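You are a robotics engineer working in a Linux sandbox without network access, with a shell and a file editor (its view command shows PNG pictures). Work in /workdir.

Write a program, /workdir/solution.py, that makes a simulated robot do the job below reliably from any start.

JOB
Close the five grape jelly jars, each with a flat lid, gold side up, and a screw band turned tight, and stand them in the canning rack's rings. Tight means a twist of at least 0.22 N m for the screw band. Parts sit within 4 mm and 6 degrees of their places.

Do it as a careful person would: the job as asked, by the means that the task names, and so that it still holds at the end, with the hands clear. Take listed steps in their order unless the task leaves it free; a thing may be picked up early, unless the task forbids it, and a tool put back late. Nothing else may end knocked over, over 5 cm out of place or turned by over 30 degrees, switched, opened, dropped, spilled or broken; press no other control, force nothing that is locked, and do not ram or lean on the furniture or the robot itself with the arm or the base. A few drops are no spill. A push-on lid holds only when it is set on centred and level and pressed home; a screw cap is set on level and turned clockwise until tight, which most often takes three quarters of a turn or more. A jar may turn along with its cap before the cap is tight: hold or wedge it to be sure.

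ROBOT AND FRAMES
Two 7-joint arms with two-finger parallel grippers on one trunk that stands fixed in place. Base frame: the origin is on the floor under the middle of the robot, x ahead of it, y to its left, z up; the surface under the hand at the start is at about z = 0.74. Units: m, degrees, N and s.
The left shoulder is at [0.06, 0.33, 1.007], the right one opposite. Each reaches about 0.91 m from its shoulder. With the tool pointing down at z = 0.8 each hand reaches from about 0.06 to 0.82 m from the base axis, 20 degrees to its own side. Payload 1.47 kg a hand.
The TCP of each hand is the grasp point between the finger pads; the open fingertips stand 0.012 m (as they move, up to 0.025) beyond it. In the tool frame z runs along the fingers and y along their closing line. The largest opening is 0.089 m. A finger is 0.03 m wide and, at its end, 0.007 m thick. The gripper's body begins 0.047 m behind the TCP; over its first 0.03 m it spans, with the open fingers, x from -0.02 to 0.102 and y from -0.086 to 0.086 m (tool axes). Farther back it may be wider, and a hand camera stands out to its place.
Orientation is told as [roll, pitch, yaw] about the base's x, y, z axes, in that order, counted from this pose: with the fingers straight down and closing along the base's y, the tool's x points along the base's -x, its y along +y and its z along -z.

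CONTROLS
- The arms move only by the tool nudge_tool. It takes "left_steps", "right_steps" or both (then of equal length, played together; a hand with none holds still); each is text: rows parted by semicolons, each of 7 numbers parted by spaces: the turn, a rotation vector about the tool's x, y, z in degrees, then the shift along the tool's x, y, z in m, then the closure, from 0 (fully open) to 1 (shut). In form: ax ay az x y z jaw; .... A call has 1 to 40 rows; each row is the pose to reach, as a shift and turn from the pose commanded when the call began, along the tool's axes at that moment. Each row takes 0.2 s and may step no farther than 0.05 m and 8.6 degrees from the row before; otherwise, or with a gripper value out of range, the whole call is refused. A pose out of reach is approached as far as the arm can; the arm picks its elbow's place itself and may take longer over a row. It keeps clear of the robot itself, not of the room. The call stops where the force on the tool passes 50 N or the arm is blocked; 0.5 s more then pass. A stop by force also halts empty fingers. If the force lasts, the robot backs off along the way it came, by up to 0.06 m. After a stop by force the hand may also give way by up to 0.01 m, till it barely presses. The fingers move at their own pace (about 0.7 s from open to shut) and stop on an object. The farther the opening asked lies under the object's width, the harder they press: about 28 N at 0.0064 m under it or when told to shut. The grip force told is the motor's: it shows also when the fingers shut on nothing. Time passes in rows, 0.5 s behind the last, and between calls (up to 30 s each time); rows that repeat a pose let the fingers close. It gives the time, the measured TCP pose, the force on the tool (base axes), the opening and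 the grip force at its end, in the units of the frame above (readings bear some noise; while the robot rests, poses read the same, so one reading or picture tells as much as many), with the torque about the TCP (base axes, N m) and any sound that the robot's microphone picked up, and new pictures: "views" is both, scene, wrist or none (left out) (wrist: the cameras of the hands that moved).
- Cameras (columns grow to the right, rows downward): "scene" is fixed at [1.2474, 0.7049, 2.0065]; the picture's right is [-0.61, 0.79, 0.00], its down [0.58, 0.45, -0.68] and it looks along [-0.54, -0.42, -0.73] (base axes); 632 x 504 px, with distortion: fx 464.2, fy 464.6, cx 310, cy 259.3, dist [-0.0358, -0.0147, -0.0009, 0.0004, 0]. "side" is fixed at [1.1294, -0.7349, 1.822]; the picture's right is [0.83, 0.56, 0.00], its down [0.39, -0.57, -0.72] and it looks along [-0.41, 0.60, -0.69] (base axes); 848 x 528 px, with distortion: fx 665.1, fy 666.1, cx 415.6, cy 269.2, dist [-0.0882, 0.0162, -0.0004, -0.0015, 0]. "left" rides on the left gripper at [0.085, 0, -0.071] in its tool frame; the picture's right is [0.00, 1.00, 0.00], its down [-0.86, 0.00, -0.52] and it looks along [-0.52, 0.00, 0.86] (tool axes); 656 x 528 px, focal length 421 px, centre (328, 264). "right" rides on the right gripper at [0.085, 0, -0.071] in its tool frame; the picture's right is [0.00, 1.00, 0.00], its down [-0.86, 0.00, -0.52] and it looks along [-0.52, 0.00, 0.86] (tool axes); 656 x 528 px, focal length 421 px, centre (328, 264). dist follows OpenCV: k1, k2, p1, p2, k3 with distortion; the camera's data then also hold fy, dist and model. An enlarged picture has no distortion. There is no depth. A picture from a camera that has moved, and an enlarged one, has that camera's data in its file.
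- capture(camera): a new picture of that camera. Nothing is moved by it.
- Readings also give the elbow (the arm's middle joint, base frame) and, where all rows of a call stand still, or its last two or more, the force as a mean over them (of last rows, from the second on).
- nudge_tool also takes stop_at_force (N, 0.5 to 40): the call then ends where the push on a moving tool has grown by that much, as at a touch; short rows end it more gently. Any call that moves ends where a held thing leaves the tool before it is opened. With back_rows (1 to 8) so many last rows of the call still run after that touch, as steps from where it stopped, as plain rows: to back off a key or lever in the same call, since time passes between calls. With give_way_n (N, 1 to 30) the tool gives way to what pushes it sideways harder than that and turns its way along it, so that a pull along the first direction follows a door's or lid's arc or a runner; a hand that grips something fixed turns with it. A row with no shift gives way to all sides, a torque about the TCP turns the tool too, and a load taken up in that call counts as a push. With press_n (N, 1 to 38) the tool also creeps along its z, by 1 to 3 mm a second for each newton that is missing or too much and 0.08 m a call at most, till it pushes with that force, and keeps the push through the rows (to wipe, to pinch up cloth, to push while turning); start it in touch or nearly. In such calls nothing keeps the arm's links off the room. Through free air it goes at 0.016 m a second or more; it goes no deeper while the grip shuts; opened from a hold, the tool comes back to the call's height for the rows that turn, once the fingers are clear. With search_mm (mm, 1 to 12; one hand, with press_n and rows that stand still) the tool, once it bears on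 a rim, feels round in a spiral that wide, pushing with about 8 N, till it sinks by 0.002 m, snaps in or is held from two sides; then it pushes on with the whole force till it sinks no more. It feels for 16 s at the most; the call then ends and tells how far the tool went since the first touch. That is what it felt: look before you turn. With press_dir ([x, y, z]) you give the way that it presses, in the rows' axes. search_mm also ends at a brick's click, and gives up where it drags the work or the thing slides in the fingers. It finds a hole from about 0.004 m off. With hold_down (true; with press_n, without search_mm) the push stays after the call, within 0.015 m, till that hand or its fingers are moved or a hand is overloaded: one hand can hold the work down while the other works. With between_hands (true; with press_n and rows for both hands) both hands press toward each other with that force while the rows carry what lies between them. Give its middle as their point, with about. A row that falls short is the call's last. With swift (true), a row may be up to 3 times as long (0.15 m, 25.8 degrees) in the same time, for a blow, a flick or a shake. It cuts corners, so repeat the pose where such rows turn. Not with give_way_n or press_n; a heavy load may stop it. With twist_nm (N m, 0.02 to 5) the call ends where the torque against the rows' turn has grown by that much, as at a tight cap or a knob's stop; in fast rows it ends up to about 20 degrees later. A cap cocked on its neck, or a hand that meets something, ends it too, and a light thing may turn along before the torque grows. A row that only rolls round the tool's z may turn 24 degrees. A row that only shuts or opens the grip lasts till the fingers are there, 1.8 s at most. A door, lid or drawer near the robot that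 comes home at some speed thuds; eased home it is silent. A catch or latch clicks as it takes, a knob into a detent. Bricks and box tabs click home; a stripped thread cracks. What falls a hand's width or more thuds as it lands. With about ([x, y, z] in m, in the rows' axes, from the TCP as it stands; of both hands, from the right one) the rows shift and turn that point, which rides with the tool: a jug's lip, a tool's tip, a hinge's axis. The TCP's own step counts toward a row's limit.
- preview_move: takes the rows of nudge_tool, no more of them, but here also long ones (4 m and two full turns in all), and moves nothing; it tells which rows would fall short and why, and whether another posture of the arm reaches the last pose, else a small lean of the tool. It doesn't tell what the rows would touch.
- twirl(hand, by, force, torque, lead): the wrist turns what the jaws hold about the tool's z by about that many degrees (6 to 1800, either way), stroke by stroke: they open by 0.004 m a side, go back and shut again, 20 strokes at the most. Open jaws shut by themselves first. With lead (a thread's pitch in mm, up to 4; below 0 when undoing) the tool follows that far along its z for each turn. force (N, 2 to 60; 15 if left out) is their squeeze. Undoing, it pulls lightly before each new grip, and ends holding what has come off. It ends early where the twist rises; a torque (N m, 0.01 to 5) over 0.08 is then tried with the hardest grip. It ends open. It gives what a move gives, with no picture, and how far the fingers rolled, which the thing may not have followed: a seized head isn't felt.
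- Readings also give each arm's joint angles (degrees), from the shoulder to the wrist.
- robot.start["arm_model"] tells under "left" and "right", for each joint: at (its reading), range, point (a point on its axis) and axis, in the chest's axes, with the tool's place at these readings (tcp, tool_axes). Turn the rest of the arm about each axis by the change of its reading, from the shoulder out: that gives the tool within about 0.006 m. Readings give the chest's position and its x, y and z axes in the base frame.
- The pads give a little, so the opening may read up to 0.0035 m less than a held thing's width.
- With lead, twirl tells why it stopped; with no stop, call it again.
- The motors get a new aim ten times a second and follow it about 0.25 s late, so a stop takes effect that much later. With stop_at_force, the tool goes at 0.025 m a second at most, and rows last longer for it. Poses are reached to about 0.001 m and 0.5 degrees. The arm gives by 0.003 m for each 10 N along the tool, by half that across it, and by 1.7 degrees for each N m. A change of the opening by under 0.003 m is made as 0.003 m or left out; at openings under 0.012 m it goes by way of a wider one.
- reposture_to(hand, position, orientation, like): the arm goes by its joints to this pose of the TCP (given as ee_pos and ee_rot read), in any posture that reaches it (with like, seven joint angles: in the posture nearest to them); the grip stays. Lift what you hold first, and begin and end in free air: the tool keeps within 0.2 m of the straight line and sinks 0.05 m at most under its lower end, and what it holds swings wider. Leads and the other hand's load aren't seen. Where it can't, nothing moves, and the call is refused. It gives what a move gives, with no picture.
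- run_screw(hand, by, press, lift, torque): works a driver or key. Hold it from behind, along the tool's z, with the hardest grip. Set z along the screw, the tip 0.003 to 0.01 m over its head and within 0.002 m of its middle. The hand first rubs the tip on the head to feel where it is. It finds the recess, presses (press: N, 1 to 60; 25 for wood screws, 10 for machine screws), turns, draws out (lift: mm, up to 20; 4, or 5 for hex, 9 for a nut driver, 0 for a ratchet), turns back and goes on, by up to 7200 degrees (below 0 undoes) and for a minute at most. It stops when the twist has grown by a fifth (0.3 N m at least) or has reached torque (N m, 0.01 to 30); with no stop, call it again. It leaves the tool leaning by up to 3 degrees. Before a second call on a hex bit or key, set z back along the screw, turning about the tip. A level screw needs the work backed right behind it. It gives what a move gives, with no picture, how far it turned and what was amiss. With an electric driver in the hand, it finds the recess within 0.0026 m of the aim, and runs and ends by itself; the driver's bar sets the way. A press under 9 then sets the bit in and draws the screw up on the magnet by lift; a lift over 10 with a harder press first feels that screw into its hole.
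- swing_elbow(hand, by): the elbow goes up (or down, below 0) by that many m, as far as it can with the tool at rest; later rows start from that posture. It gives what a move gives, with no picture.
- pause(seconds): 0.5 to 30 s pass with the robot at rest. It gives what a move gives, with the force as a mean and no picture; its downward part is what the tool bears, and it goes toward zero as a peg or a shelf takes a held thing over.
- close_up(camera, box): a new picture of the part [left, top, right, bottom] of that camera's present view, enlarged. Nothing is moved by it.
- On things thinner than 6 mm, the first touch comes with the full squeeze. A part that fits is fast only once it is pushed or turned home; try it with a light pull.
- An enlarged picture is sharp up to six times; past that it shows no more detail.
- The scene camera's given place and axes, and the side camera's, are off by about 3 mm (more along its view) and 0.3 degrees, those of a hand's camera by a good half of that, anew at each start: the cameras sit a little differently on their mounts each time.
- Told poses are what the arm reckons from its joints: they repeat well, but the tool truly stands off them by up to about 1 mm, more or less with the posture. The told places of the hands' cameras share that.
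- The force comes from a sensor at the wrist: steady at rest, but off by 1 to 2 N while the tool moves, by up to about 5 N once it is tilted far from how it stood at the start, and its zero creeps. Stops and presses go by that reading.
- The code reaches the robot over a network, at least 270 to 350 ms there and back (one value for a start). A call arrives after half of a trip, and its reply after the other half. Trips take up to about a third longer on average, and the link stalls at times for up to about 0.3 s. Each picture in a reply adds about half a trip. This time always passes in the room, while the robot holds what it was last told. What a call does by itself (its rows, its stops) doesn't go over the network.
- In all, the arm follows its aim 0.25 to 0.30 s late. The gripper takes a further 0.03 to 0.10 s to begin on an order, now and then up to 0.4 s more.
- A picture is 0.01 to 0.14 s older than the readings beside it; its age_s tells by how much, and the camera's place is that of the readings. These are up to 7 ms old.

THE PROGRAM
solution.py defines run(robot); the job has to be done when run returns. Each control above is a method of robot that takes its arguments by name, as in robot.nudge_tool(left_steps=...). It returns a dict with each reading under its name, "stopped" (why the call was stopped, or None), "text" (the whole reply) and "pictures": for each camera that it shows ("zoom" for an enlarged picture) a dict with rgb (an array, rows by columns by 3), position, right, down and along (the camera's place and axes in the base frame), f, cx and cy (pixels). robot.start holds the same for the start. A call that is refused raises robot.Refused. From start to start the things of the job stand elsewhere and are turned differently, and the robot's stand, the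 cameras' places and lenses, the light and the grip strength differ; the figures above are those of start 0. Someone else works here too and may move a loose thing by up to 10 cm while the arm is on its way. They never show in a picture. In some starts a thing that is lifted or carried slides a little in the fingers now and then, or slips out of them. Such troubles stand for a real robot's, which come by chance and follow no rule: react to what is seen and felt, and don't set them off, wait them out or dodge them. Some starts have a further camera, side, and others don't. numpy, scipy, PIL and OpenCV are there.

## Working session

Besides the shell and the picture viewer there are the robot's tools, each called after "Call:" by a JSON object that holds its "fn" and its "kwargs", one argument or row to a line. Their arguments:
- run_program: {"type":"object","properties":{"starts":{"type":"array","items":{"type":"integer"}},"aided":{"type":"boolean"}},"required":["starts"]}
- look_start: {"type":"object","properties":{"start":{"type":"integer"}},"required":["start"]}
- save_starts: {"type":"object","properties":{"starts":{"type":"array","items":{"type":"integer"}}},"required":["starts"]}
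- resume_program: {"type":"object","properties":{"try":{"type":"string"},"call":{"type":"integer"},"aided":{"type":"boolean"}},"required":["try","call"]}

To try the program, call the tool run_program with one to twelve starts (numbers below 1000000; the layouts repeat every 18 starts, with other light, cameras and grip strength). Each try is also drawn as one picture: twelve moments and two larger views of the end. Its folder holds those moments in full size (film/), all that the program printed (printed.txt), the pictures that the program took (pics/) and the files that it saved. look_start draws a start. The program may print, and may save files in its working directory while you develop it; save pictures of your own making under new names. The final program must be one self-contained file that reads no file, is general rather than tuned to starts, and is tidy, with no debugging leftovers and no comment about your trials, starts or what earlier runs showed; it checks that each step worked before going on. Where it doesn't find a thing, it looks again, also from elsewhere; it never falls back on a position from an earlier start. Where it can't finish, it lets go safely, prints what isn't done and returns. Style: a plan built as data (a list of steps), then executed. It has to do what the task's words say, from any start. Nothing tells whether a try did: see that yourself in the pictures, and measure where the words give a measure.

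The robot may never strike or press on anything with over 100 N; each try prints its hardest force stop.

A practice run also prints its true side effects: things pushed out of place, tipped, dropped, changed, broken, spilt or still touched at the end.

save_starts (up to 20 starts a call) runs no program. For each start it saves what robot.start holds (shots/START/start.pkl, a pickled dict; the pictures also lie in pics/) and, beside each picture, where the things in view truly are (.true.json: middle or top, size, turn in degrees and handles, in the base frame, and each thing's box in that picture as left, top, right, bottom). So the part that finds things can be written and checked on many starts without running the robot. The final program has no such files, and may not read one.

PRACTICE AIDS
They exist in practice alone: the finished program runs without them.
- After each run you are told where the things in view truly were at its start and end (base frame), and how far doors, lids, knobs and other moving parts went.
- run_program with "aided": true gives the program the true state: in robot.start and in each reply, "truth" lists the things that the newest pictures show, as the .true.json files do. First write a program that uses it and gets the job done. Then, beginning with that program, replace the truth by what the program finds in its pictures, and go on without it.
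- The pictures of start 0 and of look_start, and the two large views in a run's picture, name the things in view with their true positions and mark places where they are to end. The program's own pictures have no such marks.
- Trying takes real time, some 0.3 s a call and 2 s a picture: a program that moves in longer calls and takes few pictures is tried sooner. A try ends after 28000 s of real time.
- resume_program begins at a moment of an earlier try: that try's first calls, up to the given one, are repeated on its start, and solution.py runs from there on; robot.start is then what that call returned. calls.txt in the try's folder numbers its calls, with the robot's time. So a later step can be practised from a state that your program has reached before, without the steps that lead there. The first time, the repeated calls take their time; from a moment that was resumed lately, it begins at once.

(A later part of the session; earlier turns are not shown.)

```bash
cd /workdir && cat src/c_find.py src/d_hand.py
```

```text
class Plan:
    """A view redrawn as seen from straight above on a level plane, in cells of a millimetre."""
    CELL = 0.001

    def __init__(self, view, z, x_range=(0.3, 1.0), y_range=(-0.55, 0.8)):
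        x, y = np.meshgrid(np.arange(*x_range, self.CELL), np.arange(*y_range, self.CELL))
        points = np.dstack([x, y, np.full_like(x, z)])
        shown = view.shows(points)
        box = np.ix_(shown.any(axis=1), shown.any(axis=0))
        self.points, self.shown = points[box], shown[box]
        self.rgb = view.sample(view.rgb, self.points, cv2.BORDER_REPLICATE)

    def offsets(self, radius):
        reach = int(radius / self.CELL) + 3
        y, x = np.mgrid[-reach:reach + 1, -reach:reach + 1] * self.CELL
        return x + 1j * y

    def edges(self):
        return edge_field(tones(self.rgb), faint=0.12) * self.shown

    def ring_match(self, edges, radius, slack=0.001):
        """For each cell, the share of a circle round it that runs along edges."""
        offsets = self.offsets(radius + 2 * slack)
        ring = np.exp(-0.5 * ((np.abs(offsets) - radius) / slack) ** 2)
        kernel = ring * np.exp(-2j * np.angle(offsets)) * self.CELL / (2 * np.pi * radius)
        return fftconvolve(edges, kernel, mode='same').real

    def mean_within(self, values, inner, outer):
        distance = np.abs(self.offsets(outer))
        kernel = (distance >= inner) & (distance <= outer)
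        return fftconvolve(values * self.shown, kernel / kernel.sum(), mode='same')

    def peaks(self, rating, least):
        tops = (rating == ndimage.maximum_filter(rating, 71)) & (rating > least)
        return [Fit(point, UP, score) for point, score in zip(self.points[tops], rating[tops])]


def spot_jars(view):
    """Open jars, by the purple disc of their jelly."""
    plan = Plan(view, MAT_Z + JAR.height + JELLY[1])
    jelly = (purple(plan.rgb) > 0.16).astype(float)
    rating = plan.mean_within(jelly, 0, 0.024) - 0.6 * plan.mean_within(jelly, 0.028, 0.034)
    return [fit._replace(top=fit.top - JELLY[1] * UP) for fit in plan.peaks(rating, 0.55)]


def golden_disc(plan):
    """For each cell, whether a lid-sized disc round it is gold."""
    tint = gold(plan.rgb)
    inside, rim, around = (plan.mean_within(tint, *span)
                           for span in ((0, 0.028), (0.026, 0.03), (0.032, 0.036)))
    return (inside > around + 0.04) | (rim > 0.1)


def spot_lids(view):
    """Lids, by their round outline and their gold."""
    plan = Plan(view, LID_REST_Z)
    return plan.peaks(plan.ring_match(plan.edges(), LID.radius) * golden_disc(plan), 0.42)


def spot_bands(view):
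    """Bands, by the two edges of their grey flange."""
    plan = Plan(view, MAT_Z + BAND.height)
    edges = plan.edges()
    rating = np.minimum(plan.ring_match(edges, FLANGE[0]), plan.ring_match(edges, 0.0312))
    over_jelly = plan.mean_within(purple(plan.rgb), 0, 0.02) > 0.05
    return plan.peaks(rating * ~golden_disc(plan) * ~over_jelly, 0.42)


def in_sight(view, points, balls):
    """Which points the view shows past the balls, given as rows of x, y, z and radius."""
    rays = points - view.origin
    centres = balls[:, :3] - view.origin
    depth = unit(rays) @ centres.T
    covered = (centres ** 2).sum(axis=1) - depth ** 2 < balls[:, 3] ** 2
    nearer = depth < np.linalg.norm(rays, axis=1, keepdims=True)
    return view.shows(points) & ~(covered & nearer).any(axis=1)


@dataclass(frozen=True)
class Rack:
    """The canning rack: the middle of its foot, and the heading of its first ring."""
    centre: np.ndarray
    heading: float
    score: float = 0.0

    RADIUS = 0.112
    RING_HEIGHT = 0.031
    FLOOR_HEIGHT = 0.004

    def ring(self, index):
        """Where the foot of a jar stands in a ring."""
        return self.centre + 0.075 * toward(self.heading + 72.0 * index) + self.FLOOR_HEIGHT * UP

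    def handles(self):
        bearings = self.heading + np.array([80.0, 90.0, 100.0, -80.0, -90.0, -100.0])
        return self.centre + 0.12 * toward(bearings) + 0.063 * UP

    def wires(self):
        """Points along the wires, and the wires' directions there."""
        circles = [(at_height(self.ring(k), self.centre[2] + self.RING_HEIGHT), 0.0354)
                   for k in range(5)]
        circles += [(self.centre + 0.002 * UP, radius) for radius in (0.04, self.RADIUS)]
        spokes = toward(self.heading + np.arange(0, 360, 5.0))
        points = [middle + radius * spokes for middle, radius in circles]
        tangents = [np.cross(UP, spokes)] * len(circles)
        first, across = toward(self.heading), toward(self.heading + 90.0)
        for offset, direction in [(0.02 * k * first, across) for k in range(-5, 6)] + [(0, first)]:
            steps = np.linspace(-1, 1, 14)[:, None] * np.sqrt(0.108 ** 2 - np.sum(offset ** 2))
            points.append(self.centre + offset + steps * direction + 0.003 * UP)
            tangents.append(np.tile(direction, (14, 1)))
        return np.concatenate(points), np.concatenate(tangents)


def fit_rack(view, guess, balls, evidence=None):
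    """The rack's place and turn, searched for near a guess."""
    rng = np.random.default_rng(0)
    evidence = evidence or Evidence(view, tones, guess.centre, (0.0025, 0.0013))
    points, tangents = guess.wires()
    seen = in_sight(view, points, balls)
    if seen.sum() < 60:
        return Rack(guess.centre, guess.heading)
    points, directions = points[seen], evidence.directions(points[seen], tangents[seen])
    limits = np.array([0.007, 0.007, 0.004, np.radians(4)])
    crowd = rng.uniform(-1, 1, (1500, 4)) * limits
    for level, size in enumerate((100, 50)):
        def rate(crowd):
            turns = Rotation.from_rotvec(crowd[:, 3:] * UP).as_matrix()
            wires = (points - guess.centre) @ turns.transpose(0, 2, 1) + guess.centre
            excess = np.maximum(np.abs(crowd) / limits - 1, 0).sum(axis=1)
            return evidence.rate(level, wires + crowd[:, None, :3], directions) - excess

        crowd = np.r_[crowd, rng.choice(crowd, 300) + rng.normal(size=(300, 4)) * limits / 8]
        crowd, ratings = evolve(rate, crowd[np.argsort(-rate(crowd))[:size]], 20, rng)
    return Rack(guess.centre + crowd[0, :3], guess.heading + np.degrees(crowd[0, 3]), ratings[0])


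def spot_rack(view, balls):
    """The rack, wherever it stands in the view: first its round foot, then its turn."""
    plan = Plan(view, TABLE_Z + 0.002)
    feet = plan.peaks(plan.ring_match(plan.edges(), Rack.RADIUS, slack=0.0015), 0.1)
    best = Rack(np.zeros(3), 0.0)
    for foot in sorted(feet, key=lambda fit: -fit.score)[:3]:
        centre = at_height(foot.top, TABLE_Z)
        evidence = Evidence(view, tones, centre, (0.0025, 0.0013))

        def rate(rack):
            points, tangents = rack.wires()
            return evidence.rate(0, points[None], evidence.directions(points, tangents))[0]

        rough = max((Rack(centre, heading) for heading in np.arange(0, 180, 2.0)), key=rate)
        for heading in rough.heading + np.arange(0, 360, 36.0):
            best = max(best, fit_rack(view, Rack(centre, heading), balls, evidence),
                       key=lambda rack: rack.score)
        if best.score > RACK_FOUND:
            break
    return best


def bare_table(view, rack):
    """Points on the table round the rack, and how far each is from any edge or thing."""
    plan = Plan(view, TABLE_Z)
    shades = tones(plan.rgb)
    slope = np.linalg.norm([ndimage.gaussian_gradient_magnitude(channel, 1.2)
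                            for channel in np.moveaxis(shades, -1, 0)], axis=0)
    distance = apart(plan.points, rack.centre)
    beside_rack = (distance > 0.118) & (distance < 0.135) & plan.shown
    wood = np.median(shades[beside_rack].mean(axis=-1))
    plain = (slope < 0.035 * wood) & (shades.mean(axis=-1) > 0.55 * wood) & plan.shown
    plain = ndimage.binary_erosion(plain, iterations=2)
    patches, _ = ndimage.label(plain)
    in_front = plain & beside_rack & (plan.points[..., 0] < rack.centre[0])
    table = plain & (patches == np.bincount(patches[in_front], minlength=1).argmax())
    return plan.points, (ndimage.distance_transform_edt(table) + 2) * Plan.CELL


# ------------------------------------------------------------------------------------- hands

OPEN = 0.089
TIP = 0.02
PAD_HALF_WIDTH = 0.016
TOOL_AT_ZERO = np.diag([-1.0, 1.0, -1.0])
CAMERA_PLACE = np.array([0.085, 0.0, -0.071])
CAMERA_AXES = np.array([[0.0, 1.0, 0.0], [-0.856, 0.0, -0.517], [-0.517, 0.0, 0.856]])
TOP_POSTURE = (0, -16, 0, 128, 0, 68, 0)
SIDE_POSTURE = (26, 40, 35, 135, -150, 80, 150)

Pose = namedtuple('Pose', 'position axes')
Load = namedtuple('Load', 'shape top axis')


class Trouble(Exception):
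    """A step did not work out."""


def shifted(pose, offset):
    return Pose(pose.position + offset, pose.axes)


def blend(start, end, share):
    turn = Rotation.from_matrix(start.axes.T @ end.axes).as_rotvec()
    return Pose(start.position + share * (end.position - start.position),
                start.axes @ Rotation.from_rotvec(share * turn).as_matrix())


def turn_between(start, end):
    return np.degrees(Rotation.from_matrix(start.axes.T @ end.axes).magnitude())


def gripper_points(opening):
    """Points on the outside of the gripper, in the tool's frame."""
    half = opening / 2
    finger = [(x, half + thickness, z) for x in (-PAD_HALF_WIDTH, 0, PAD_HALF_WIDTH)
              for thickness, z in ((0, TIP), (0.0075, TIP), (0.014, TIP - 0.008), (0.014, -0.02))]
    knuckle = [(0, half + 0.013, -0.028), (0, half + 0.03, -0.045), (0, 0.086, -0.06)]
    body = [(0.02, 0.05, -0.047), (-0.02, 0.05, -0.047), (0.073, 0.013, -0.066),
            (0.106, 0.013, -0.066), (-0.056, 0.03, -0.082), (-0.056, 0.03, -0.12),
            (-0.05, 0.05, -0.16), (-0.09, 0.03, -0.2), (-0.12, 0.03, -0.25)]
    one_side = np.array(finger + knuckle + body)
    return np.r_[one_side, one_side * [1, -1, 1]]


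class Hand:
    """One arm with its gripper, its camera and what it holds."""

    def __init__(self, robot, name):
        self.robot = robot
        self.name = name
        self.side = 1 if name == 'left' else -1
        self.shoulder = np.array(robot.start['chest position']) + [0.06, 0.33 * self.side, 0]
        self.lens = {key: robot.start['pictures'][name][key] for key in ('f', 'cx', 'cy')}
        self.picture_size = np.array(robot.start['pictures'][name]['rgb'].shape[1::-1])
        self.reply = robot.start
        self.opening = OPEN
        self.mount = np.zeros(6)
        self.load = None
        self.sideways = False

    def reading(self, key):
        return np.array(self.reply[f'{self.name}_{key}'])

    @property
    def pose(self):
        turn = Rotation.from_euler('xyz', self.reading('ee_rot'), degrees=True)
        return Pose(self.reading('ee_pos'), turn.as_matrix() @ TOOL_AT_ZERO)

    def bearing(self, point):
        return heading_of(point - self.shoulder)

    def stretch(self, pose):
        """How far the wrist is from the shoulder with the tool at this pose."""
        flange = pose.position - 0.247 * pose.axes[:, 2] - self.shoulder
        along = flange @ pose.axes[:, 2]
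        return np.hypot(along, np.linalg.norm(flange - along * pose.axes[:, 2]) - 0.076)

    def reaches(self, pose):
        return 0.26 < self.stretch(pose) < 0.635

    def outline(self, opening=None):
        """Points on the gripper and on what it holds, in the tool's frame."""
        if self.load is None:
            return gripper_points(opening or self.opening)
        shape, top, axis = self.load
        rim = shape.radius * toward(np.arange(0, 360, 30.0)) @ swing(UP, axis).T
        return np.r_[gripper_points(2 * shape.radius), top + rim - shape.height * axis]

    def balls(self):
        """Balls that cover the fingers and what they hold, in the base frame."""
        half = float(self.reading('width')) / 2 + 0.008
        balls = [(0, side * half, z, 0.019) for side in (-1, 1) for z in (0.01, -0.005, -0.02)]
        if self.load:
            shape, top, axis = self.load
            balls += [(*(top - depth * axis), shape.radius + 0.003)
                      for depth in np.arange(0, shape.height, 0.016)]
        balls = np.array(balls)
        return np.c_[self.pose.position + balls[:, :3] @ self.pose.axes.T, balls[:, 3]]

    def play(self, rows, **options):
        """Plays rows of (turn, shift) along the tool's axes; tells why they stopped, if so."""
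        jaw = np.clip(1 - self.opening / OPEN, 0, 1)
        text = ';'.join(' '.join(f'{value:.5f}' for value in (*turn, *shift, jaw))
                        for turn, shift in rows)
        self.reply = self.robot.nudge_tool(**{f'{self.name}_steps': text}, **options)
        return self.reply['stopped']

    def follow(self, poses, step, **options):
        """Goes through the poses by steps of at most this length; tells why it stopped, if so."""
        track = [self.pose]
        for pose in poses:
            start = track[-1]
            count = int(max(np.linalg.norm(pose.position - start.position) / step,
                            turn_between(start, pose) / 7.5)) + 1
            track += [blend(start, pose, (k + 1) / count) for k in range(count)]
        track = track[1:-1] + [blend(track[-2], track[-1], 0.7), track[-1]]
        for first in range(0, len(track), 40):
            position, axes = self.pose
            rows = [(Rotation.from_matrix(axes.T @ pose.axes).as_rotvec(degrees=True),
                     axes.T @ (pose.position - position)) for pose in track[first:first + 40]]
            stopped = self.play(rows, **options)
            if stopped:
                return stopped
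        return None

    def move(self, *poses, step=0.04):
        """A move through free air, which has to arrive."""
        stopped = self.follow(poses, step)
        self.check_load()
        if stopped:
            raise Trouble(f'the {self.name} hand was stopped: {stopped}')
        if np.linalg.norm(self.pose.position - poses[-1].position) > 0.008:
            raise Trouble(f'the {self.name} hand did not reach its aim')

    def settle(self, pose):
        """A short, slow move that ends on the pose as exactly as the arm can."""
        self.move(pose, step=0.008)
        if np.linalg.norm(self.pose.position - pose.position) > 0.0005:
            self.move(pose)

    def feel_toward(self, pose, force, step=0.005):
        """A slow move that ends at a touch; tells whether there was one."""
        stopped = self.follow([pose], step, stop_at_force=force)
        self.check_load()
        return bool(stopped)

    def rise(self, height):
        self.move(shifted(self.pose, height * UP), step=0.02)

    def grip(self, opening):
        """Sets the fingers and gives the opening that they reached."""
        self.opening = opening
        self.play([(np.zeros(3), np.zeros(3))])
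        return float(self.reading('width'))

    def clamps(self, shape):
        """Whether the fingers press on something as wide as this part."""
        return (abs(self.reading('width') - 2 * shape.radius + 0.001) < 0.0035
                and self.reading('grip_force') > 6)

    def check_load(self):
        if self.load and not self.clamps(self.load.shape):
            self.load = None
            raise Trouble(f'something slipped out of the {self.name} hand')

    def let_go(self):
        width = float(self.reading('width'))
        self.load = None
        self.grip(min(width + 0.014, OPEN))

    def roll(self, angle, row, lead, **options):
        """Turns clockwise about the tool's axis, following a thread of this lead."""
        angles = np.linspace(0, angle, int(np.ceil(abs(angle) / row)) + 1)[1:]
        return self.play([(a * UP, a / 360 * lead * UP) for a in angles], **options)

    def reposture(self, pose, posture):
        turn = Rotation.from_matrix(pose.axes @ TOOL_AT_ZERO).as_euler('xyz', degrees=True)
        self.reply = self.robot.reposture_to(hand=self.name, position=pose.position.tolist(),
                                             orientation=turn.tolist(), like=list(posture))
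        self.sideways = posture is SIDE_POSTURE
        if np.linalg.norm(self.pose.position - pose.position) > 0.01:
            raise Trouble(f'the {self.name} arm did not reach its posture')

    def look(self):
        return View(self.robot.capture(camera=self.name)['pictures'][self.name], self.mount)

    def zoom(self, point, size):
        """An enlarged view of a field of this size round a point."""
        position, axes = self.pose
        local = CAMERA_AXES @ (axes.T @ (point - position) - CAMERA_PLACE)
        scale = self.lens['f'] / max(local[2], 0.03)
        half = np.minimum(scale * size / 2 * self.picture_size / self.picture_size[1],
                          self.picture_size / 2)
        middle = np.array([self.lens['cx'], self.lens['cy']]) + scale * local[:2]
        middle = np.clip(middle, half, self.picture_size - half)
        box = [int(value) for value in (*(middle - half), *(middle + half))]
        return View(self.robot.close_up(camera=self.name, box=box)['pictures']['zoom'], self.mount)

    def held(self):
        """Where the top of the held part is, and its axis, in the base frame."""
        position, axes = self.pose
        return Fit(position + axes @ self.load.top, axes @ self.load.axis, 1.0)

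    def hold(self, shape, part):
        position, axes = self.pose
        self.load = Load(shape, axes.T @ (part.top - position), axes.T @ part.axis)

    def placing(self, top, axes):
        """The pose, nearest to these axes, that has the held part upright with its top there."""
        axes = swing(axes @ self.load.axis, UP) @ axes
        return Pose(top - axes @ self.load.top, axes)


def solve_mount(sightings):
    """A camera's mounting error from (view, fit) pairs of one part, and the misfit left."""
    def misfits(unknown):
        turn = Rotation.from_rotvec(unknown[3:6]).as_matrix()
        rows = [unknown[:3] + view.told_axes @ (fit.top - view.origin) @ turn
                - view.told_axes @ (unknown[6:] - view.origin) for view, fit in sightings]
        return np.array(rows)

    def weighted(unknown):
        return np.r_[(misfits(unknown) / [3e-4, 3e-4, 6e-4]).ravel(), unknown[:6] / 0.003]

    start = np.r_[np.zeros(6), sightings[0][1].top]
    unknown = least_squares(weighted, start, x_scale=1e-3).x
    return unknown[:6], np.abs(misfits(unknown)).max()


# ---------------------------------------------------------------------------------- planning

TRAVEL_Z = 0.885

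Grasp = namedtuple('Grasp', 'pose heading tilt')


def clearance(points, posts):
    """The least gap between points and upright posts, given as rows of x, y, top and radius."""
    sideways = apart(points[:, None], posts) - posts[:, 3]
    return np.maximum(sideways, points[:, None, 2] - posts[:, 2]).min(initial=1.0)


def raised(pose, outline, z):
    """The pose, lifted if need be so that no point of the outline is lower than z."""
    return shifted(pose, max(z - pose.position[2] - (outline @ pose.axes[2]).min(), 0) * UP)


def grip_offset(shape, tilt):
    """Where the middle of a part's top lies in the tool's frame when it is gripped at a tilt."""
    sin, cos = np.sin(np.radians(tilt)), np.cos(np.radians(tilt))
    axis = np.array([sin, 0, -cos])
    if shape is JAR:
        return min(0.03, (0.038 - 0.03 * sin) / cos) * axis
    if shape is CLOSED_JAR:
        return min(0.008 + 0.016 * sin, (0.038 - 0.033 * sin) / cos) * axis
    across = -0.009 * min(tilt / 30, 1)
    tips_below_middle = (0.0055 + 0.003 * sin) if shape is LID else 0.004
    along = TIP - (tips_below_middle - (across + PAD_HALF_WIDTH) * sin) / cos
    return np.array([across, 0, along]) + shape.height / 2 * axis


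def plan_grasp(hand, shape, part, posts, tilts=(0, 10, 20, 30, 40, 50), spurned=()):
    """The way to have the fingers round a part that is in reach and best clears the posts."""
    outline = gripper_points(2 * shape.radius + 0.014)
    upright = swing(UP, part.axis)
    options = []
    for tilt in tilts:
        for turn in range(-90, 91, 10):
            heading = hand.bearing(part.top) + turn
            axes = upright @ tool_axes(heading, tilt)
            pose = Pose(part.top - axes @ grip_offset(shape, tilt), axes)
            above = raised(shifted(pose, 0.06 * UP), outline, TRAVEL_Z)
            if hand.reaches(pose) and hand.reaches(above):
                gap = clearance(pose.position + outline @ axes.T, posts)
                again = any(abs(heading - other) < 25 for other in spurned)
                cost = 0.02 * tilt + 0.004 * abs(turn) - 100 * min(gap, 0.016) + again
                options.append((cost, Grasp(pose, heading, tilt)))
    if not options:
        raise Trouble(f'a part is out of the {hand.name} hand\'s reach')
    return min(options, key=lambda option: option[0])[1]


def plan_carry(hand, goal, posts):
    """Poses that take the load to the goal just over what is in the way, round it if lower."""
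    start, outline = hand.pose, hand.outline()
    count = int(max(apart(goal.position, start.position) / 0.02, turn_between(start, goal) / 6)) + 2
    shares = np.linspace(0, 1, count)
    line = [blend(start, goal, share) for share in shares]
    across = np.cross(UP, goal.position - start.position)
    front = min(start.position[0], goal.position[0]) - 0.005
    routes = []
    for bow in np.arange(-0.6, 0.61, 0.1):
        poses = [Pose(at_height(pose.position + bow * np.sin(np.pi * share) * across, 0), pose.axes)
                 for pose, share in zip(line, shares)]
        heights = []
        for pose in poses:
            points = pose.position + outline @ pose.axes.T
            over = apart(points[:, None], posts) < posts[:, 3] + 0.01
            ground = np.where(over, posts[:, 2], MAT_Z).max(axis=1, initial=MAT_Z)
            heights.append((ground - points[:, 2]).max() + 0.014)
        heights[0] = max(heights[0], start.position[2])
        heights[-1] = max(heights[-1], goal.position[2])
        heights = ndimage.maximum_filter1d(heights, 5)
        poses = [shifted(pose, height * UP) for pose, height in zip(poses, heights)]
        faults = sum(pose.position[0] < front or hand.stretch(pose) > 0.642 for pose in poses)
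        routes.append((faults + heights.mean() + 0.02 * abs(bow), poses))
    return min(routes, key=lambda route: route[0])[1] + [goal]
```

```bash
cd /workdir && cat src/e_job.py dev.py
```

```text
# --------------------------------------------------------------------------------------- job

JAR_COUNT = 5
THREAD_LEAD = 0.006
TIGHT_TWIST = 0.45
LEAST_TWIST = 0.3
HOLD_HEADING = 12.0
STROKE = 104.0

Kind = namedtuple('Kind', 'name shape spot squeeze least_score viewpoints')
PART_VIEWPOINTS = ((0.54, -0.14), (0.56, 0.0), (0.5, -0.28), (0.66, -0.12), (0.46, 0.1))
JAR_VIEWPOINTS = ((0.58, 0.43), (0.52, 0.3), (0.68, 0.52), (0.48, 0.55), (0.5, 0.1))
JARS = Kind('jar', JAR, spot_jars, 0.0, 0.55, JAR_VIEWPOINTS)
LIDS = Kind('lid', LID, spot_lids, 0.056, 0.5, PART_VIEWPOINTS)
BANDS = Kind('band', BAND, spot_bands, 0.0, 0.6, PART_VIEWPOINTS)


class Job:
    """The steps of the job, and what is known about the table."""

    def __init__(self, robot):
        self.left, self.right = Hand(robot, 'left'), Hand(robot, 'right')
        self.loose = {'jar': [], 'lid': [], 'band': []}
        self.used = {'jar': 0, 'lid': 0, 'band': 0}
        self.rack = None
        self.filled = []
        self.jar = None
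        self.spurned = []

    # What stands where

    def jar_tops(self):
        tops = [self.rack.ring(index) + CLOSED_JAR.height * UP for index in self.filled]
        return tops + ([self.jar.top + 0.01 * UP] if self.jar else [])

    def posts(self, without=None):
        """All that is known to stand on the table, as rows of x, y, top and radius."""
        posts = [(*top, 0.034) for top in self.jar_tops()]
        for kind in (JARS, LIDS, BANDS):
            posts += [(*(part.top + 0.003 * UP), kind.shape.radius + 0.001)
                      for part in self.loose[kind.name]]
        if without is not None:
            posts = [post for post in posts if apart(post[:3], without) > 0.025]
        if self.rack:
            posts += [(*(self.rack.centre + 0.033 * UP), Rack.RADIUS + 0.001)]
            posts += [(*point, 0.012) for point in self.rack.handles()]
        return np.array(posts).reshape(-1, 4)

    def balls(self, hand):
        """What blocks this hand's view: its fingers, its load and the jars."""
        tops = self.jar_tops() + [jar.top for jar in self.loose['jar']]
        jars = [(*(top - depth * UP), 0.036) for top in tops for depth in (0.015, 0.045, 0.075)]
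        return np.r_[hand.balls(), np.reshape(jars, (-1, 4))]

    # Moving about

    def travel(self, hand, goal):
        """Takes a hand to a pose, over the tops of the jars."""
        start, outline = hand.pose, hand.outline()
        if apart(start.position, goal.position) < 0.015 and turn_between(start, goal) < 12:
            hand.move(goal, step=0.02)
            return
        count = int(turn_between(start, goal) / 25) + 2
        way = [raised(blend(start, goal, share), outline, TRAVEL_Z)
               for share in np.linspace(0, 1, count)]
        hand.move(*way, goal)

    def carry(self, hand, goal):
        hand.move(*plan_carry(hand, goal, self.posts()), step=0.025)

    def park(self, hand):
        self.travel(hand, Pose(np.array([0.42, 0.43 * hand.side, 1.02]), tool_axes(0.0, 10)))

    def view_from_above(self, hand, x, y, z=1.17):
        self.travel(hand, Pose(np.array([x, y, z]), tool_axes(0.0, 31)))
        return hand.look()

    # Finding and measuring

    def survey(self, hand, *kinds):
        """Looks down from one place after another until all loose parts of these kinds show."""
        hand.grip(OPEN)
        found = {kind.name: [] for kind in kinds}
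        for x, y in kinds[0].viewpoints:
            view = self.view_from_above(hand, x, y)
            for kind in kinds:
                self.gather(found[kind.name], kind, view)
            if all(len(found[name]) >= JAR_COUNT - self.used[name] for name in found):
                break
        self.loose.update(found)

    def gather(self, parts, kind, view):
        """Adds the parts that show in a view to those known, leaving out the jars at work."""
        done = np.reshape([(*top, 0.02) for top in self.jar_tops()], (-1, 4))
        for part in kind.spot(view):
            beyond = part.top + 0.03 * unit(part.top - view.origin)
            if (in_sight(view, beyond[None], done)[0]
                    and all(apart(part.top, other.top) > 0.04 for other in parts)):
                parts.append(part)

    def measure(self, hand, kind, guess):
        """The exact place of a part from a close look, or None where it isn't near the guess."""
        view = hand.zoom(guess.top, 0.1)
        if kind is LIDS:
            fit = fit_part(view, LID, guess.top, play=(0.012, 0.012, 0.0015), lean=1.5)
            free = fit_part(view, LID, guess.top - 0.006 * UP, play=(0.016, 0.016, 0.014))
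            fit = free if free.score > fit.score + 0.15 else fit
        else:
            fit = fit_part(view, kind.shape, guess.top - 0.002 * UP, play=(0.013, 0.013, 0.009))
        return fit if fit.score >= kind.least_score else None

    def measure_load(self, hand):
        """Sees how the held part lies in the fingers."""
        shape = hand.load.shape
        guess = hand.held()
        view = hand.zoom(guess.top, 0.085)
        fit = fit_part(view, shape, guess.top, guess.axis, play=(0.008, 0.008, 0.008), lean=12)
        if fit.score > 0.5:
            hand.hold(shape, fit)
        return fit.score > 0.5

    def find_work_jar(self, hand, shape, height):
        """Measures the top of what is on the jar at the work place, this far over its rim."""
        guess = self.jar.top + height * UP
        view = hand.zoom(guess, 0.1)
        fit = fit_part(view, shape, guess, play=(0.012, 0.012, 0.008), lean=14)
        return fit if fit.score > 0.5 else None

    def find_rack(self, hand):
        """Looks down on the rack from close by, and from higher up where it isn't seen there."""
        viewpoints = [(0.56, 0.14, 1.17), (0.6, 0.04, 1.12), (0.62, 0.24, 1.12)]
        if self.rack:
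            viewpoints.insert(0, (*(self.rack.centre[:2] - [0.06, 0]), 0.99))
        for viewpoint in viewpoints:
            view = self.view_from_above(hand, *viewpoint)
            rack = fit_rack(view, self.rack, self.balls(hand)) if self.rack else None
            if rack is None or rack.score < RACK_SURE:
                rack = spot_rack(view, self.balls(hand))
            if rack.score > RACK_FOUND:
                self.rack = rack
                return
        raise Trouble('the rack is not to be seen')

    def choose_work_place(self):
        """A bare spot in front of the rack where both hands have room."""
        for dx, dy in ((-0.17, 0.0), (-0.2, 0.05), (-0.14, -0.05)):
            view = self.view_from_above(self.left, *(self.rack.centre[:2] + [dx, dy]), 1.08)
            points, room = bare_table(view, self.rack)
            points, room = points[::4, ::4].reshape(-1, 3), room[::4, ::4].ravel()
            posts = self.posts()
            needed = np.where(posts[:, 2] > 0.82, 0.09, 0.05) + posts[:, 3]
            spare = (apart(points[:, None], posts) - needed).min(axis=1)
            fitting = ((room > 0.042) & (spare > -0.012) & (points[:, 0] < self.rack.centre[0])
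                       & (apart(points, self.right.shoulder) < 0.69))
            merit = (np.minimum(room, 0.06) + np.minimum(spare, 0.01)
                     - 0.1 * np.abs(points[:, 0] - 0.46) - 0.05 * np.abs(points[:, 1] - 0.12))
            if fitting.any():
                return points[fitting][merit[fitting].argmax()]
        raise Trouble('there is no free place to work at')

    # Taking and setting down

    def pick(self, hand, kind, near):
        """Takes the loose part of this kind that lies nearest to a point."""
        parts = self.loose[kind.name]
        if not parts:
            raise Trouble(f'no {kind.name} is to be seen')
        guess = min(parts, key=lambda part: apart(part.top, near))
        posts = self.posts(without=guess.top)
        grasp = plan_grasp(hand, kind.shape, guess, posts, spurned=self.spurned)
        self.spurned.append(grasp.heading)
        hand.opening = OPEN
        self.travel(hand, Pose(guess.top + 0.06 * UP, grasp.pose.axes))
        part = self.measure(hand, kind, guess)
        if part is None:
            raise Trouble(f'the {kind.name} is not where it was seen')
        if angle_between(part.axis, UP) < 3:
            part = part._replace(axis=UP)
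        grasp = plan_grasp(hand, kind.shape, part, posts, spurned=self.spurned[:-1])
        self.take(hand, kind.shape, part, grasp.pose, kind.squeeze)
        parts[:] = [other for other in parts if other is not guess]
        return grasp

    def take(self, hand, shape, part, pose, squeeze):
        """Brings the fingers down round a part, grips it and lifts it a little."""
        hand.opening = 2 * shape.radius + 0.014
        above = raised(pose, hand.outline(), part.top[2] + 0.012)
        self.travel(hand, above)
        hand.feel_toward(pose, force=6)
        if hand.pose.position[2] - pose.position[2] > 0.004:
            raise Trouble('the fingers came down on something')
        hand.grip(squeeze)
        if not hand.clamps(shape):
            raise Trouble('the fingers did not close on the part')
        hand.hold(shape, part)
        hand.load = hand.load._replace(top=hand.load.top * [1, 0, 1])
        hand.move(shifted(hand.pose, 0.015 * UP), step=0.008)

    def lower(self, hand, pose, past, force=3.0):
        """Lowers the load to a pose or a little past it, until it rests; how high it stopped."""
        if not hand.feel_toward(shifted(pose, -past * UP), force, step=0.0015):
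            return None
        return hand.pose.position[2] - pose.position[2]

    def near_pose(self, hand, top, heading, tilt):
        """The pose that has the load upright there, in reach and turned nearest to a heading."""
        outline, posts = hand.outline(), self.posts(without=top)
        options = []
        for turn in range(-90, 91, 10):
            pose = hand.placing(top, tool_axes(hand.bearing(top) + turn, tilt))
            if hand.reaches(pose):
                gap = clearance(pose.position + outline[:48] @ pose.axes.T, posts)
                cost = 0.003 * abs(hand.bearing(top) + turn - heading) - 100 * min(gap, 0.02)
                options.append((cost + 0.003 * abs(turn), pose))
        if not options:
            raise Trouble(f'the {hand.name} hand cannot reach the place')
        return min(options, key=lambda option: option[0])[1]

    def put_on_jar(self, hand, tilt, under, under_height, seat):
        """Brings the held part over the work jar, lines the two up and lowers the part on it."""
        shape = hand.load.shape
        heading = hand.bearing(self.jar.top)
        axes = tool_axes(heading, tilt)
        back = 0.062 * toward(heading) + 0.06 * np.sin(np.radians(tilt)) * toward(heading)
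        self.carry(hand, hand.placing(self.jar.top + (shape.height + 0.02) * UP - back, axes))
        below = self.find_work_jar(hand, under, under_height)
        if below is None:
            raise Trouble('the jar is not to be seen at the work place')
        self.jar = self.jar._replace(top=at_height(below.top, self.jar.top[2]))
        top = self.jar.top + seat * UP
        hand.move(hand.placing(self.jar.top + (shape.height + 0.02) * UP, axes), step=0.02)
        self.measure_load(hand)
        pose = hand.placing(top, axes)
        hand.settle(shifted(pose, (shape.height + 0.009 - seat + under_height) * UP))
        return self.lower(hand, pose, past=0.003)

    # The steps

    def get_ready(self):
        """Turns both hands so that their cameras face the table from its far side."""
        for hand in (self.left, self.right):
            hand.reposture(Pose(np.array([0.45, 0.4 * hand.side, 1.08]), tool_axes(0.0, 10)),
                           TOP_POSTURE)

    def look_round(self):
        """Finds the parts, the jars and the rack."""
        self.survey(self.right, LIDS, BANDS)
        self.park(self.right)
        self.survey(self.left, JARS)
        self.find_rack(self.left)
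        self.park(self.left)

    def calibrate(self, hand):
        """Measures how a hand's camera sits, by looking at one band from several sides."""
        if not self.loose['band']:
            raise Trouble('no band is to be seen')
        band = min(self.loose['band'],
                   key=lambda part: max(apart(part.top, h.shoulder) for h in (self.left, self.right)))
        hand.mount = np.zeros(6)
        sightings = []
        for turn, tilt, distance in ((0, 0, 0.1), (0, 30, 0.09), (-90, 10, 0.11), (-90, -10, 0.13),
                                     (90, -10, 0.13), (90, 10, 0.11)):
            axes = tool_axes(hand.bearing(band.top) + turn, tilt)
            self.travel(hand, Pose(band.top - distance * axes[:, 2], axes))
            view = hand.zoom(band.top, 0.1)
            fit = fit_part(view, BAND, band.top, band.axis, play=(0.013, 0.013, 0.01))
            if fit.score > BANDS.least_score:
                sightings.append((view, fit))
                band = fit
        self.park(hand)
        if len(sightings) < 5:
            raise Trouble('the band did not show from all sides')
        mount, misfit = solve_mount(sightings)
        if misfit > 0.0015:
            raise Trouble('the views of the band do not agree')
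        hand.mount = mount

    def bring_jar(self):
        """Stands the next open jar at the work place."""
        hand = self.left
        place = self.choose_work_place()
        self.survey(hand, JARS)
        grasp = self.pick(hand, JARS, place)
        pose = self.near_pose(hand, place + JAR.height * UP, grasp.heading, grasp.tilt)
        self.carry(hand, shifted(pose, 0.015 * UP))
        if self.lower(hand, pose, past=0.01) is None:
            raise Trouble('the jar did not come to stand')
        self.jar = hand.held()
        hand.let_go()
        hand.rise(0.08)
        jar = self.find_work_jar(hand, JAR, 0)
        if jar is None or angle_between(jar.axis, UP) > 6:
            self.jar = None
            raise Trouble('the jar does not stand at the work place')
        self.jar = Fit(at_height(jar.top, TABLE_Z + JAR.height), UP, jar.score)
        self.used['jar'] += 1
        self.park(hand)

    def lay_lid(self):
        """Lays a lid on the work jar."""
        hand = self.right
        self.survey(hand, LIDS, BANDS)
        grasp = self.pick(hand, LIDS, self.jar.top)
        self.put_on_jar(hand, grasp.tilt, JAR, 0, LID.height)
        hand.let_go()
        hand.rise(0.06)
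        lid = self.find_work_jar(hand, LID, 0.003)
        if lid is None or apart(lid.top, self.jar.top) > 0.004:
            raise Trouble('the lid does not lie on the jar')
        self.used['lid'] += 1

    def set_band(self):
        """Sets a band level on the work jar's neck."""
        hand = self.right
        self.survey(hand, LIDS, BANDS)
        grasp = self.pick(hand, BANDS, self.jar.top)
        self.put_on_jar(hand, grasp.tilt, LID, 0.003, 0.01)
        hand.let_go()
        hand.rise(0.06)
        band = self.find_work_jar(hand, CLOSED_JAR, 0.01)
        if band is None or band.top[2] > self.jar.top[2] + 0.014 or angle_between(band.axis, UP) > 4:
            raise Trouble('the band does not sit on the neck')
        self.jar = self.jar._replace(top=at_height(band.top, self.jar.top[2]))
        self.used['band'] += 1

    def hold_jar(self):
        """Takes hold of the work jar from the side, low enough to leave the band free."""
        hand = self.right
        axes = tool_axes(HOLD_HEADING, 83)
        pose = Pose(at_height(self.jar.top, TABLE_Z + 0.055) - 0.008 * axes[:, 2], axes)
        before = shifted(pose, -0.08 * axes[:, 2])
        hand.opening = OPEN
        self.travel(hand, Pose(np.array([0.45, -0.1, 1.0]), tool_axes(20.0)))
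        hand.reposture(shifted(before, [0, -0.08, 0.17]), SIDE_POSTURE)
        hand.move(before, step=0.03)
        if hand.feel_toward(pose, force=8):
            raise Trouble('the fingers met something on their way round the jar')
        hand.grip(0.0)
        if not hand.clamps(JAR):
            raise Trouble('the fingers did not close on the jar')

    def tighten_band(self):
        """Screws the band down, stroke by stroke, until the twist shows that it is tight."""
        hand = self.left
        hand.opening = 2 * BAND.radius + 0.011
        self.travel(hand, Pose(self.jar.top + 0.07 * UP, tool_axes(HOLD_HEADING)))
        band = self.find_work_jar(hand, CLOSED_JAR, 0.008)
        if band is None:
            raise Trouble('the band is not to be seen on the jar')
        centre = band.top + 0.003 * UP
        start = tool_axes(HOLD_HEADING + STROKE / 2)
        hand.move(Pose(centre + 0.03 * UP, start), step=0.02)
        if hand.feel_toward(Pose(centre, start), force=6):
            raise Trouble('the fingers came down on the band')
        turned = twist = 0.0
        while twist < 0.2 and turned < 900:
            hand.opening = 2 * BAND.radius + 0.011
            hand.move(Pose(centre - turned / 360 * THREAD_LEAD * UP, start))
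            rest = hand.reading('torque')[2]
            hand.grip(0.0)
            if not hand.clamps(BAND):
                raise Trouble('the fingers did not close on the band')
            before = hand.pose
            stopped = hand.roll(STROKE, 6.5, THREAD_LEAD, twist_nm=0.25)
            turned += turn_between(before, hand.pose)
            twist = hand.reading('torque')[2] - rest
            for _ in range(8 if stopped or twist > 0.15 else 0):
                if twist >= TIGHT_TWIST:
                    break
                hand.roll(2.0, 1.0, 0.0)
                twist = max(twist, hand.reading('torque')[2] - rest)
            hand.let_go()
        hand.rise(0.06)
        tight = self.find_work_jar(hand, CLOSED_JAR, 0.004)
        if twist < LEAST_TWIST:
            raise Trouble('the band did not come tight')
        if tight is None or tight.top[2] > self.jar.top[2] + 0.008:
            raise Trouble('the band is tight but not down on the jar')
        self.park(hand)

    def release_jar(self):
        """Lets go of the work jar and takes the holding hand back up."""
        hand = self.right
        hand.grip(OPEN)
        back = shifted(hand.pose, -0.08 * hand.pose.axes[:, 2])
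        hand.move(back, step=0.02)
        hand.move(shifted(back, [0, -0.08, 0.17]))
        hand.reposture(Pose(np.array([0.45, -0.15, 1.02]), tool_axes(20.0)), TOP_POSTURE)
        self.park(hand)

    def rack_jar(self):
        """Stands the closed jar in the free ring that is farthest from the work place."""
        hand = self.left
        hand.opening = OPEN
        self.find_rack(hand)
        free = [index for index in range(JAR_COUNT) if index not in self.filled]
        index = max(free, key=lambda k: apart(self.rack.ring(k), self.jar.top))
        top = self.rack.ring(index) + CLOSED_JAR.height * UP
        aim = plan_grasp(hand, CLOSED_JAR, Fit(top, UP, 0), self.posts(without=self.jar.top))
        guess = Fit(self.jar.top + 0.004 * UP, UP, 0)
        posts = self.posts(without=guess.top)
        grasp = plan_grasp(hand, CLOSED_JAR, guess, posts, tilts=[aim.tilt])
        self.travel(hand, Pose(guess.top + 0.06 * UP, grasp.pose.axes))
        jar = self.find_work_jar(hand, CLOSED_JAR, 0.004)
        if jar is None:
            raise Trouble('the closed jar is not to be seen at the work place')
        jar = jar._replace(axis=UP)
        self.take(hand, CLOSED_JAR, jar, shifted(grasp.pose, jar.top - guess.top), 0.0)
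        self.jar = None
        over = (Rack.RING_HEIGHT + 0.012) * UP
        self.carry(hand, hand.placing(top + over, aim.pose.axes))
        rack = fit_rack(hand.look(), self.rack, self.balls(hand))
        if rack.score > RACK_SURE:
            self.rack = rack
        self.measure_load(hand)
        top = self.rack.ring(index) + CLOSED_JAR.height * UP
        pose = hand.placing(top, aim.pose.axes)
        hand.settle(shifted(pose, (Rack.RING_HEIGHT + 0.004) * UP))
        height = self.lower(hand, pose, past=0.008)
        if height is None or height > 0.008:
            raise Trouble('the jar did not go down into its ring')
        hand.let_go()
        hand.rise(0.06)
        self.filled.append(index)

    def clear_hands(self):
        for hand in (self.left, self.right):
            hand.opening = OPEN
            self.park(hand)

    def recover(self):
        """Brings both hands to a safe state after a step went wrong."""
        raise SystemExit


Step = namedtuple('Step', 'title action')


def make_plan(job):
    plan = [Step('get ready', job.get_ready),
            Step('find the things', job.look_round),
            Step('calibrate the right camera', lambda: job.calibrate(job.right)),
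            Step('calibrate the left camera', lambda: job.calibrate(job.left))]
    for number in range(1, JAR_COUNT + 1):
        plan += [Step(f'bring jar {number} to the work place', job.bring_jar),
                 Step(f'lay a lid on jar {number}', job.lay_lid),
                 Step(f'set a band on jar {number}', job.set_band),
                 Step(f'hold jar {number}', job.hold_jar),
                 Step(f'tighten the band of jar {number}', job.tighten_band),
                 Step(f'let go of jar {number}', job.release_jar),
                 Step(f'stand jar {number} in the rack', job.rack_jar)]
    return plan + [Step('take the hands clear', job.clear_hands)]


def run(robot):
    job = Job(robot)
    for step in make_plan(job):
        job.spurned = []
        try:
            step.action()
            print('done:', step.title)
        except (Trouble, robot.Refused) as trouble:
            print(f'{step.title}: {trouble}')
            return


# ======== development logging (not part of the final program) ========
import time as _time, pickle as _pickle, traceback as _tb
np.set_printoptions(legacy='1.25', suppress=True, linewidth=220)
_S = {'truth': {}, 'n': 0, 'log': open('log.txt', 'w'), 'last': None, 'clock': 0}
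def _log(*a): print(*a, file=_S['log'], flush=True)
class _Proxy:
    def __init__(s, r): s._r = r; s.start = r.start; s.Refused = r.Refused; s._note(r.start)
    def _note(s, rep):
        if rep.get('truth'):
            _S['last'] = rep['truth']
    def __getattr__(s, name):
        f = getattr(s._r, name)
        def call(**kw):
            _S['n'] += 1
            try: rep = f(**kw)
            except s._r.Refused as e:
                _log(_S['n'], name, 'REFUSED', e); raise
            s._note(rep)
            h = kw.get('hand') or ('left' if 'left_steps' in kw else 'right' if 'right_steps' in kw else None)
            if h and h + '_ee_pos' in rep:
                ex = {k: v for k, v in rep.items() if not k.startswith(('left_', 'right_', 'chest')) and k not in ('text', 'pictures', 'truth', 'clock') and v is not None}
                opt = {k: v for k, v in kw.items() if k in ('stop_at_force', 'twist_nm', 'press_n')}
                _S['clock'] = rep['clock']
                _log(_S['n'], name[:5], h[0], len(kw.get(h + '_steps', '').split(';')), opt or '', 't', rep['clock'], *[str(rep.get(h + '_' + k)).replace(' ', '') for k in ('ee_pos', 'ee_rot', 'wrist_force')], 'tz', rep[h + '_torque'][2], 'w', rep[h + '_width'], rep[h + '_grip_force'], str([round(a) for a in rep[h + '_joint angles']]).replace(' ', ''), ex or '')
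            return rep
        return call
_fit_part, _fit_rack, _solve_mount, _run, _make_plan = fit_part, fit_rack, solve_mount, run, make_plan
def _near(name, p):
    T = [t for t in (_S['last'] or []) if name in t['name']]
    return min(T, key=lambda t: np.linalg.norm(np.array(t['centre']) - p)) if T else None
def fit_part(view, shape, top, *a, **k):
    f = _fit_part(view, shape, top, *a, **k)
    name = 'jar' if shape is JAR else 'lid' if shape is LID else 'band'
    h = {'jar': .048, 'lid': .002, 'band': .0085}[name]; c = f.top - h * f.axis; t = _near(name, c)
    _log('   fit', _S['n'], name, f.top.round(4), 'tilt', angle_between(f.axis, UP).round(1), 'score', round(float(f.score), 2), 'moved', ((f.top - top) * 1e3).round(1), *(('ERR', ((c - t['centre']) * 1e3).round(1), t['tilt']) if t else ()))
    im = view.rgb.astype(np.uint8).copy(); T = swing(UP, f.axis); P, _ = shape.outline((view.origin - f.top) @ T)
    for p in view.project(f.top + P @ T.T): cv2.circle(im, tuple(int(v) for v in np.rint(np.clip(p, -999, 1999) * 16)), 20, (255, 0, 0), -1, cv2.LINE_AA, 4)
    cv2.putText(im, '%d %s %.2f' % (_S['n'], name, f.score), (5, 30), 0, 1, (0, 0, 255), 2)
    cv2.imwrite('fit_%04d.jpg' % _S['n'], im[..., ::-1])
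    return f
def fit_rack(view, guess, balls, evidence=None):
    r = _fit_rack(view, guess, balls, evidence)
    if evidence is None:
        t = _near('rack', r.centre)
        _log('   rack', _S['n'], r.centre.round(4), round(float(r.heading), 1), 'score', round(float(r.score), 2), 'moved', ((r.centre - guess.centre) * 1e3).round(1), *(('ERR', ((r.centre - at_height(t['centre'], .74)) * 1e3).round(1), round(float((r.heading - t['yaw'] + 90) % 360 - 180), 1)) if t else ()))
        im = view.rgb.astype(np.uint8).copy(); P = r.wires()[0]
        for p in view.project(P[in_sight(view, P, balls)]): cv2.circle(im, tuple(int(v) for v in np.rint(p * 16)), 14, (255, 0, 0), -1, cv2.LINE_AA, 4)
        cv2.putText(im, '%d rack %.2f' % (_S['n'], r.score), (5, 30), 0, 1, (0, 0, 255), 2)
        cv2.imwrite('fit_%04d.jpg' % _S['n'], im[..., ::-1])
    return r
def solve_mount(s):
    m, e = _solve_mount(s); _log('   mount', (m[:3] * 1e3).round(1), np.degrees(m[3:]).round(2), 'misfit', round(e * 1e3, 2)); return m, e
_Trouble_init = Trouble.__init__
def _tinit(s, *a): _log('!!!! TROUBLE', _S['n'], *a); _Trouble_init(s, *a)
Trouble.__init__ = _tinit
def make_plan(job):
    def wrap(st):
        def act():
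            _log('==', st.title, 'call', _S['n'], 'real', round(_time.time() - _S['t0'])); return st.action()
        return st._replace(action=act)
    return [wrap(s) for s in _make_plan(job)]
def run(robot):
    _S['t0'] = _time.time(); r = _Proxy(robot)
    try: _run(r)
    except Exception: _log(_tb.format_exc()); print(_tb.format_exc()[-600:])
    rep = r.capture(camera='scene')
    for t in rep.get('truth') or []: _log('END', t['name'], t['centre'], t['yaw'], t['tilt'])
    print('calls', _S['n'], 'clock', _S['clock'], 'real', round(_time.time() - _S['t0']))
```

Call:
{"fn": "run_program", "kwargs": {
  "starts": [0],
  "aided": true
}}

```text
start 0: the program ran to its end; ended at 102 s after 41 calls; force stops 0; side effects: none; picture: runs/011_start0/film.png
truly, at the start (base frame, m): canning rack middle [0.669, 0.177, 0.771], turned -92.0 degrees; grape jelly jar middle [0.499, 0.5, 0.796], turned 160.0 degrees; flat lid middle [0.67, -0.005, 0.758], turned -90.0 degrees; grape jelly jar middle [0.59, 0.371, 0.796], turned 11.0 degrees; flat lid middle [0.67, -0.095, 0.758], turned -90.0 degrees; grape jelly jar middle [0.61, 0.47, 0.796], turned -90.0 degrees; flat lid middle [0.67, -0.185, 0.758], turned -90.0 degrees; grape jelly jar middle [0.729, 0.579, 0.796], turned -150.0 degrees; flat lid middle [0.751, -0.05, 0.758], turned -90.0 degrees; grape jelly jar middle [0.688, 0.39, 0.796], turned -98.0 degrees; flat lid middle [0.751, -0.14, 0.758], turned -90.0 degrees; screw band middle [0.508, -0.005, 0.757], turned -90.0 degrees; screw band middle [0.508, -0.095, 0.757], turned -90.0 degrees; screw band middle [0.508, -0.185, 0.757], turned -90.0 degrees; screw band middle [0.588, -0.05, 0.757], turned -90.0 degrees; screw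 band middle [0.588, -0.18, 0.757], turned 177.0 degrees
truly, at the end (base frame, m): canning rack middle [0.669, 0.177, 0.771], turned -92.0 degrees; grape jelly jar middle [0.499, 0.5, 0.796], turned 160.0 degrees; flat lid middle [0.67, -0.005, 0.758], turned -90.0 degrees; grape jelly jar middle [0.59, 0.371, 0.796], turned 11.0 degrees; flat lid middle [0.67, -0.095, 0.758], turned -90.0 degrees; grape jelly jar middle [0.61, 0.47, 0.796], turned -90.0 degrees; flat lid middle [0.67, -0.185, 0.758], turned -90.0 degrees; grape jelly jar middle [0.729, 0.579, 0.796], turned -150.0 degrees; flat lid middle [0.751, -0.05, 0.758], turned -90.0 degrees; grape jelly jar middle [0.688, 0.39, 0.796], turned -98.0 degrees; flat lid middle [0.751, -0.14, 0.758], turned -90.0 degrees; screw band middle [0.508, -0.005, 0.757], turned -90.0 degrees; screw band middle [0.508, -0.095, 0.757], turned -90.0 degrees; screw band middle [0.508, -0.185, 0.757], turned -90.0 degrees; screw band middle [0.588, -0.05, 0.757], turned -90.0 degrees; screw band middle [0.588, -0.18, 0.757], turned 177.0 degrees
done: get ready
done: find the things
done: calibrate the right camera
done: calibrate the left camera
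return st.action()
                                                                                          ~~~~~~~~~^^
  File "solution.py", line 1016, in bring_jar
    place = self.choose_work_place()
  File "solution.py", line 887, in choose_work_place
    spare = (apart(points[:, None], posts) - needed).min(axis=1)
             ~~~~~^^^^^^^^^^^^^^^^^^^^^^^^
  File "solution.py", line 48, in apart
    return np.linalg.norm((np.asarray(a) - b)[..., :2], axis=-1)
                           ~~~~~~~~~~~~~~^~~
ValueError: operands could not be broadcast together with shapes (22317,1,3) (22,4) 

calls 41 clock 101.0 real 141
```

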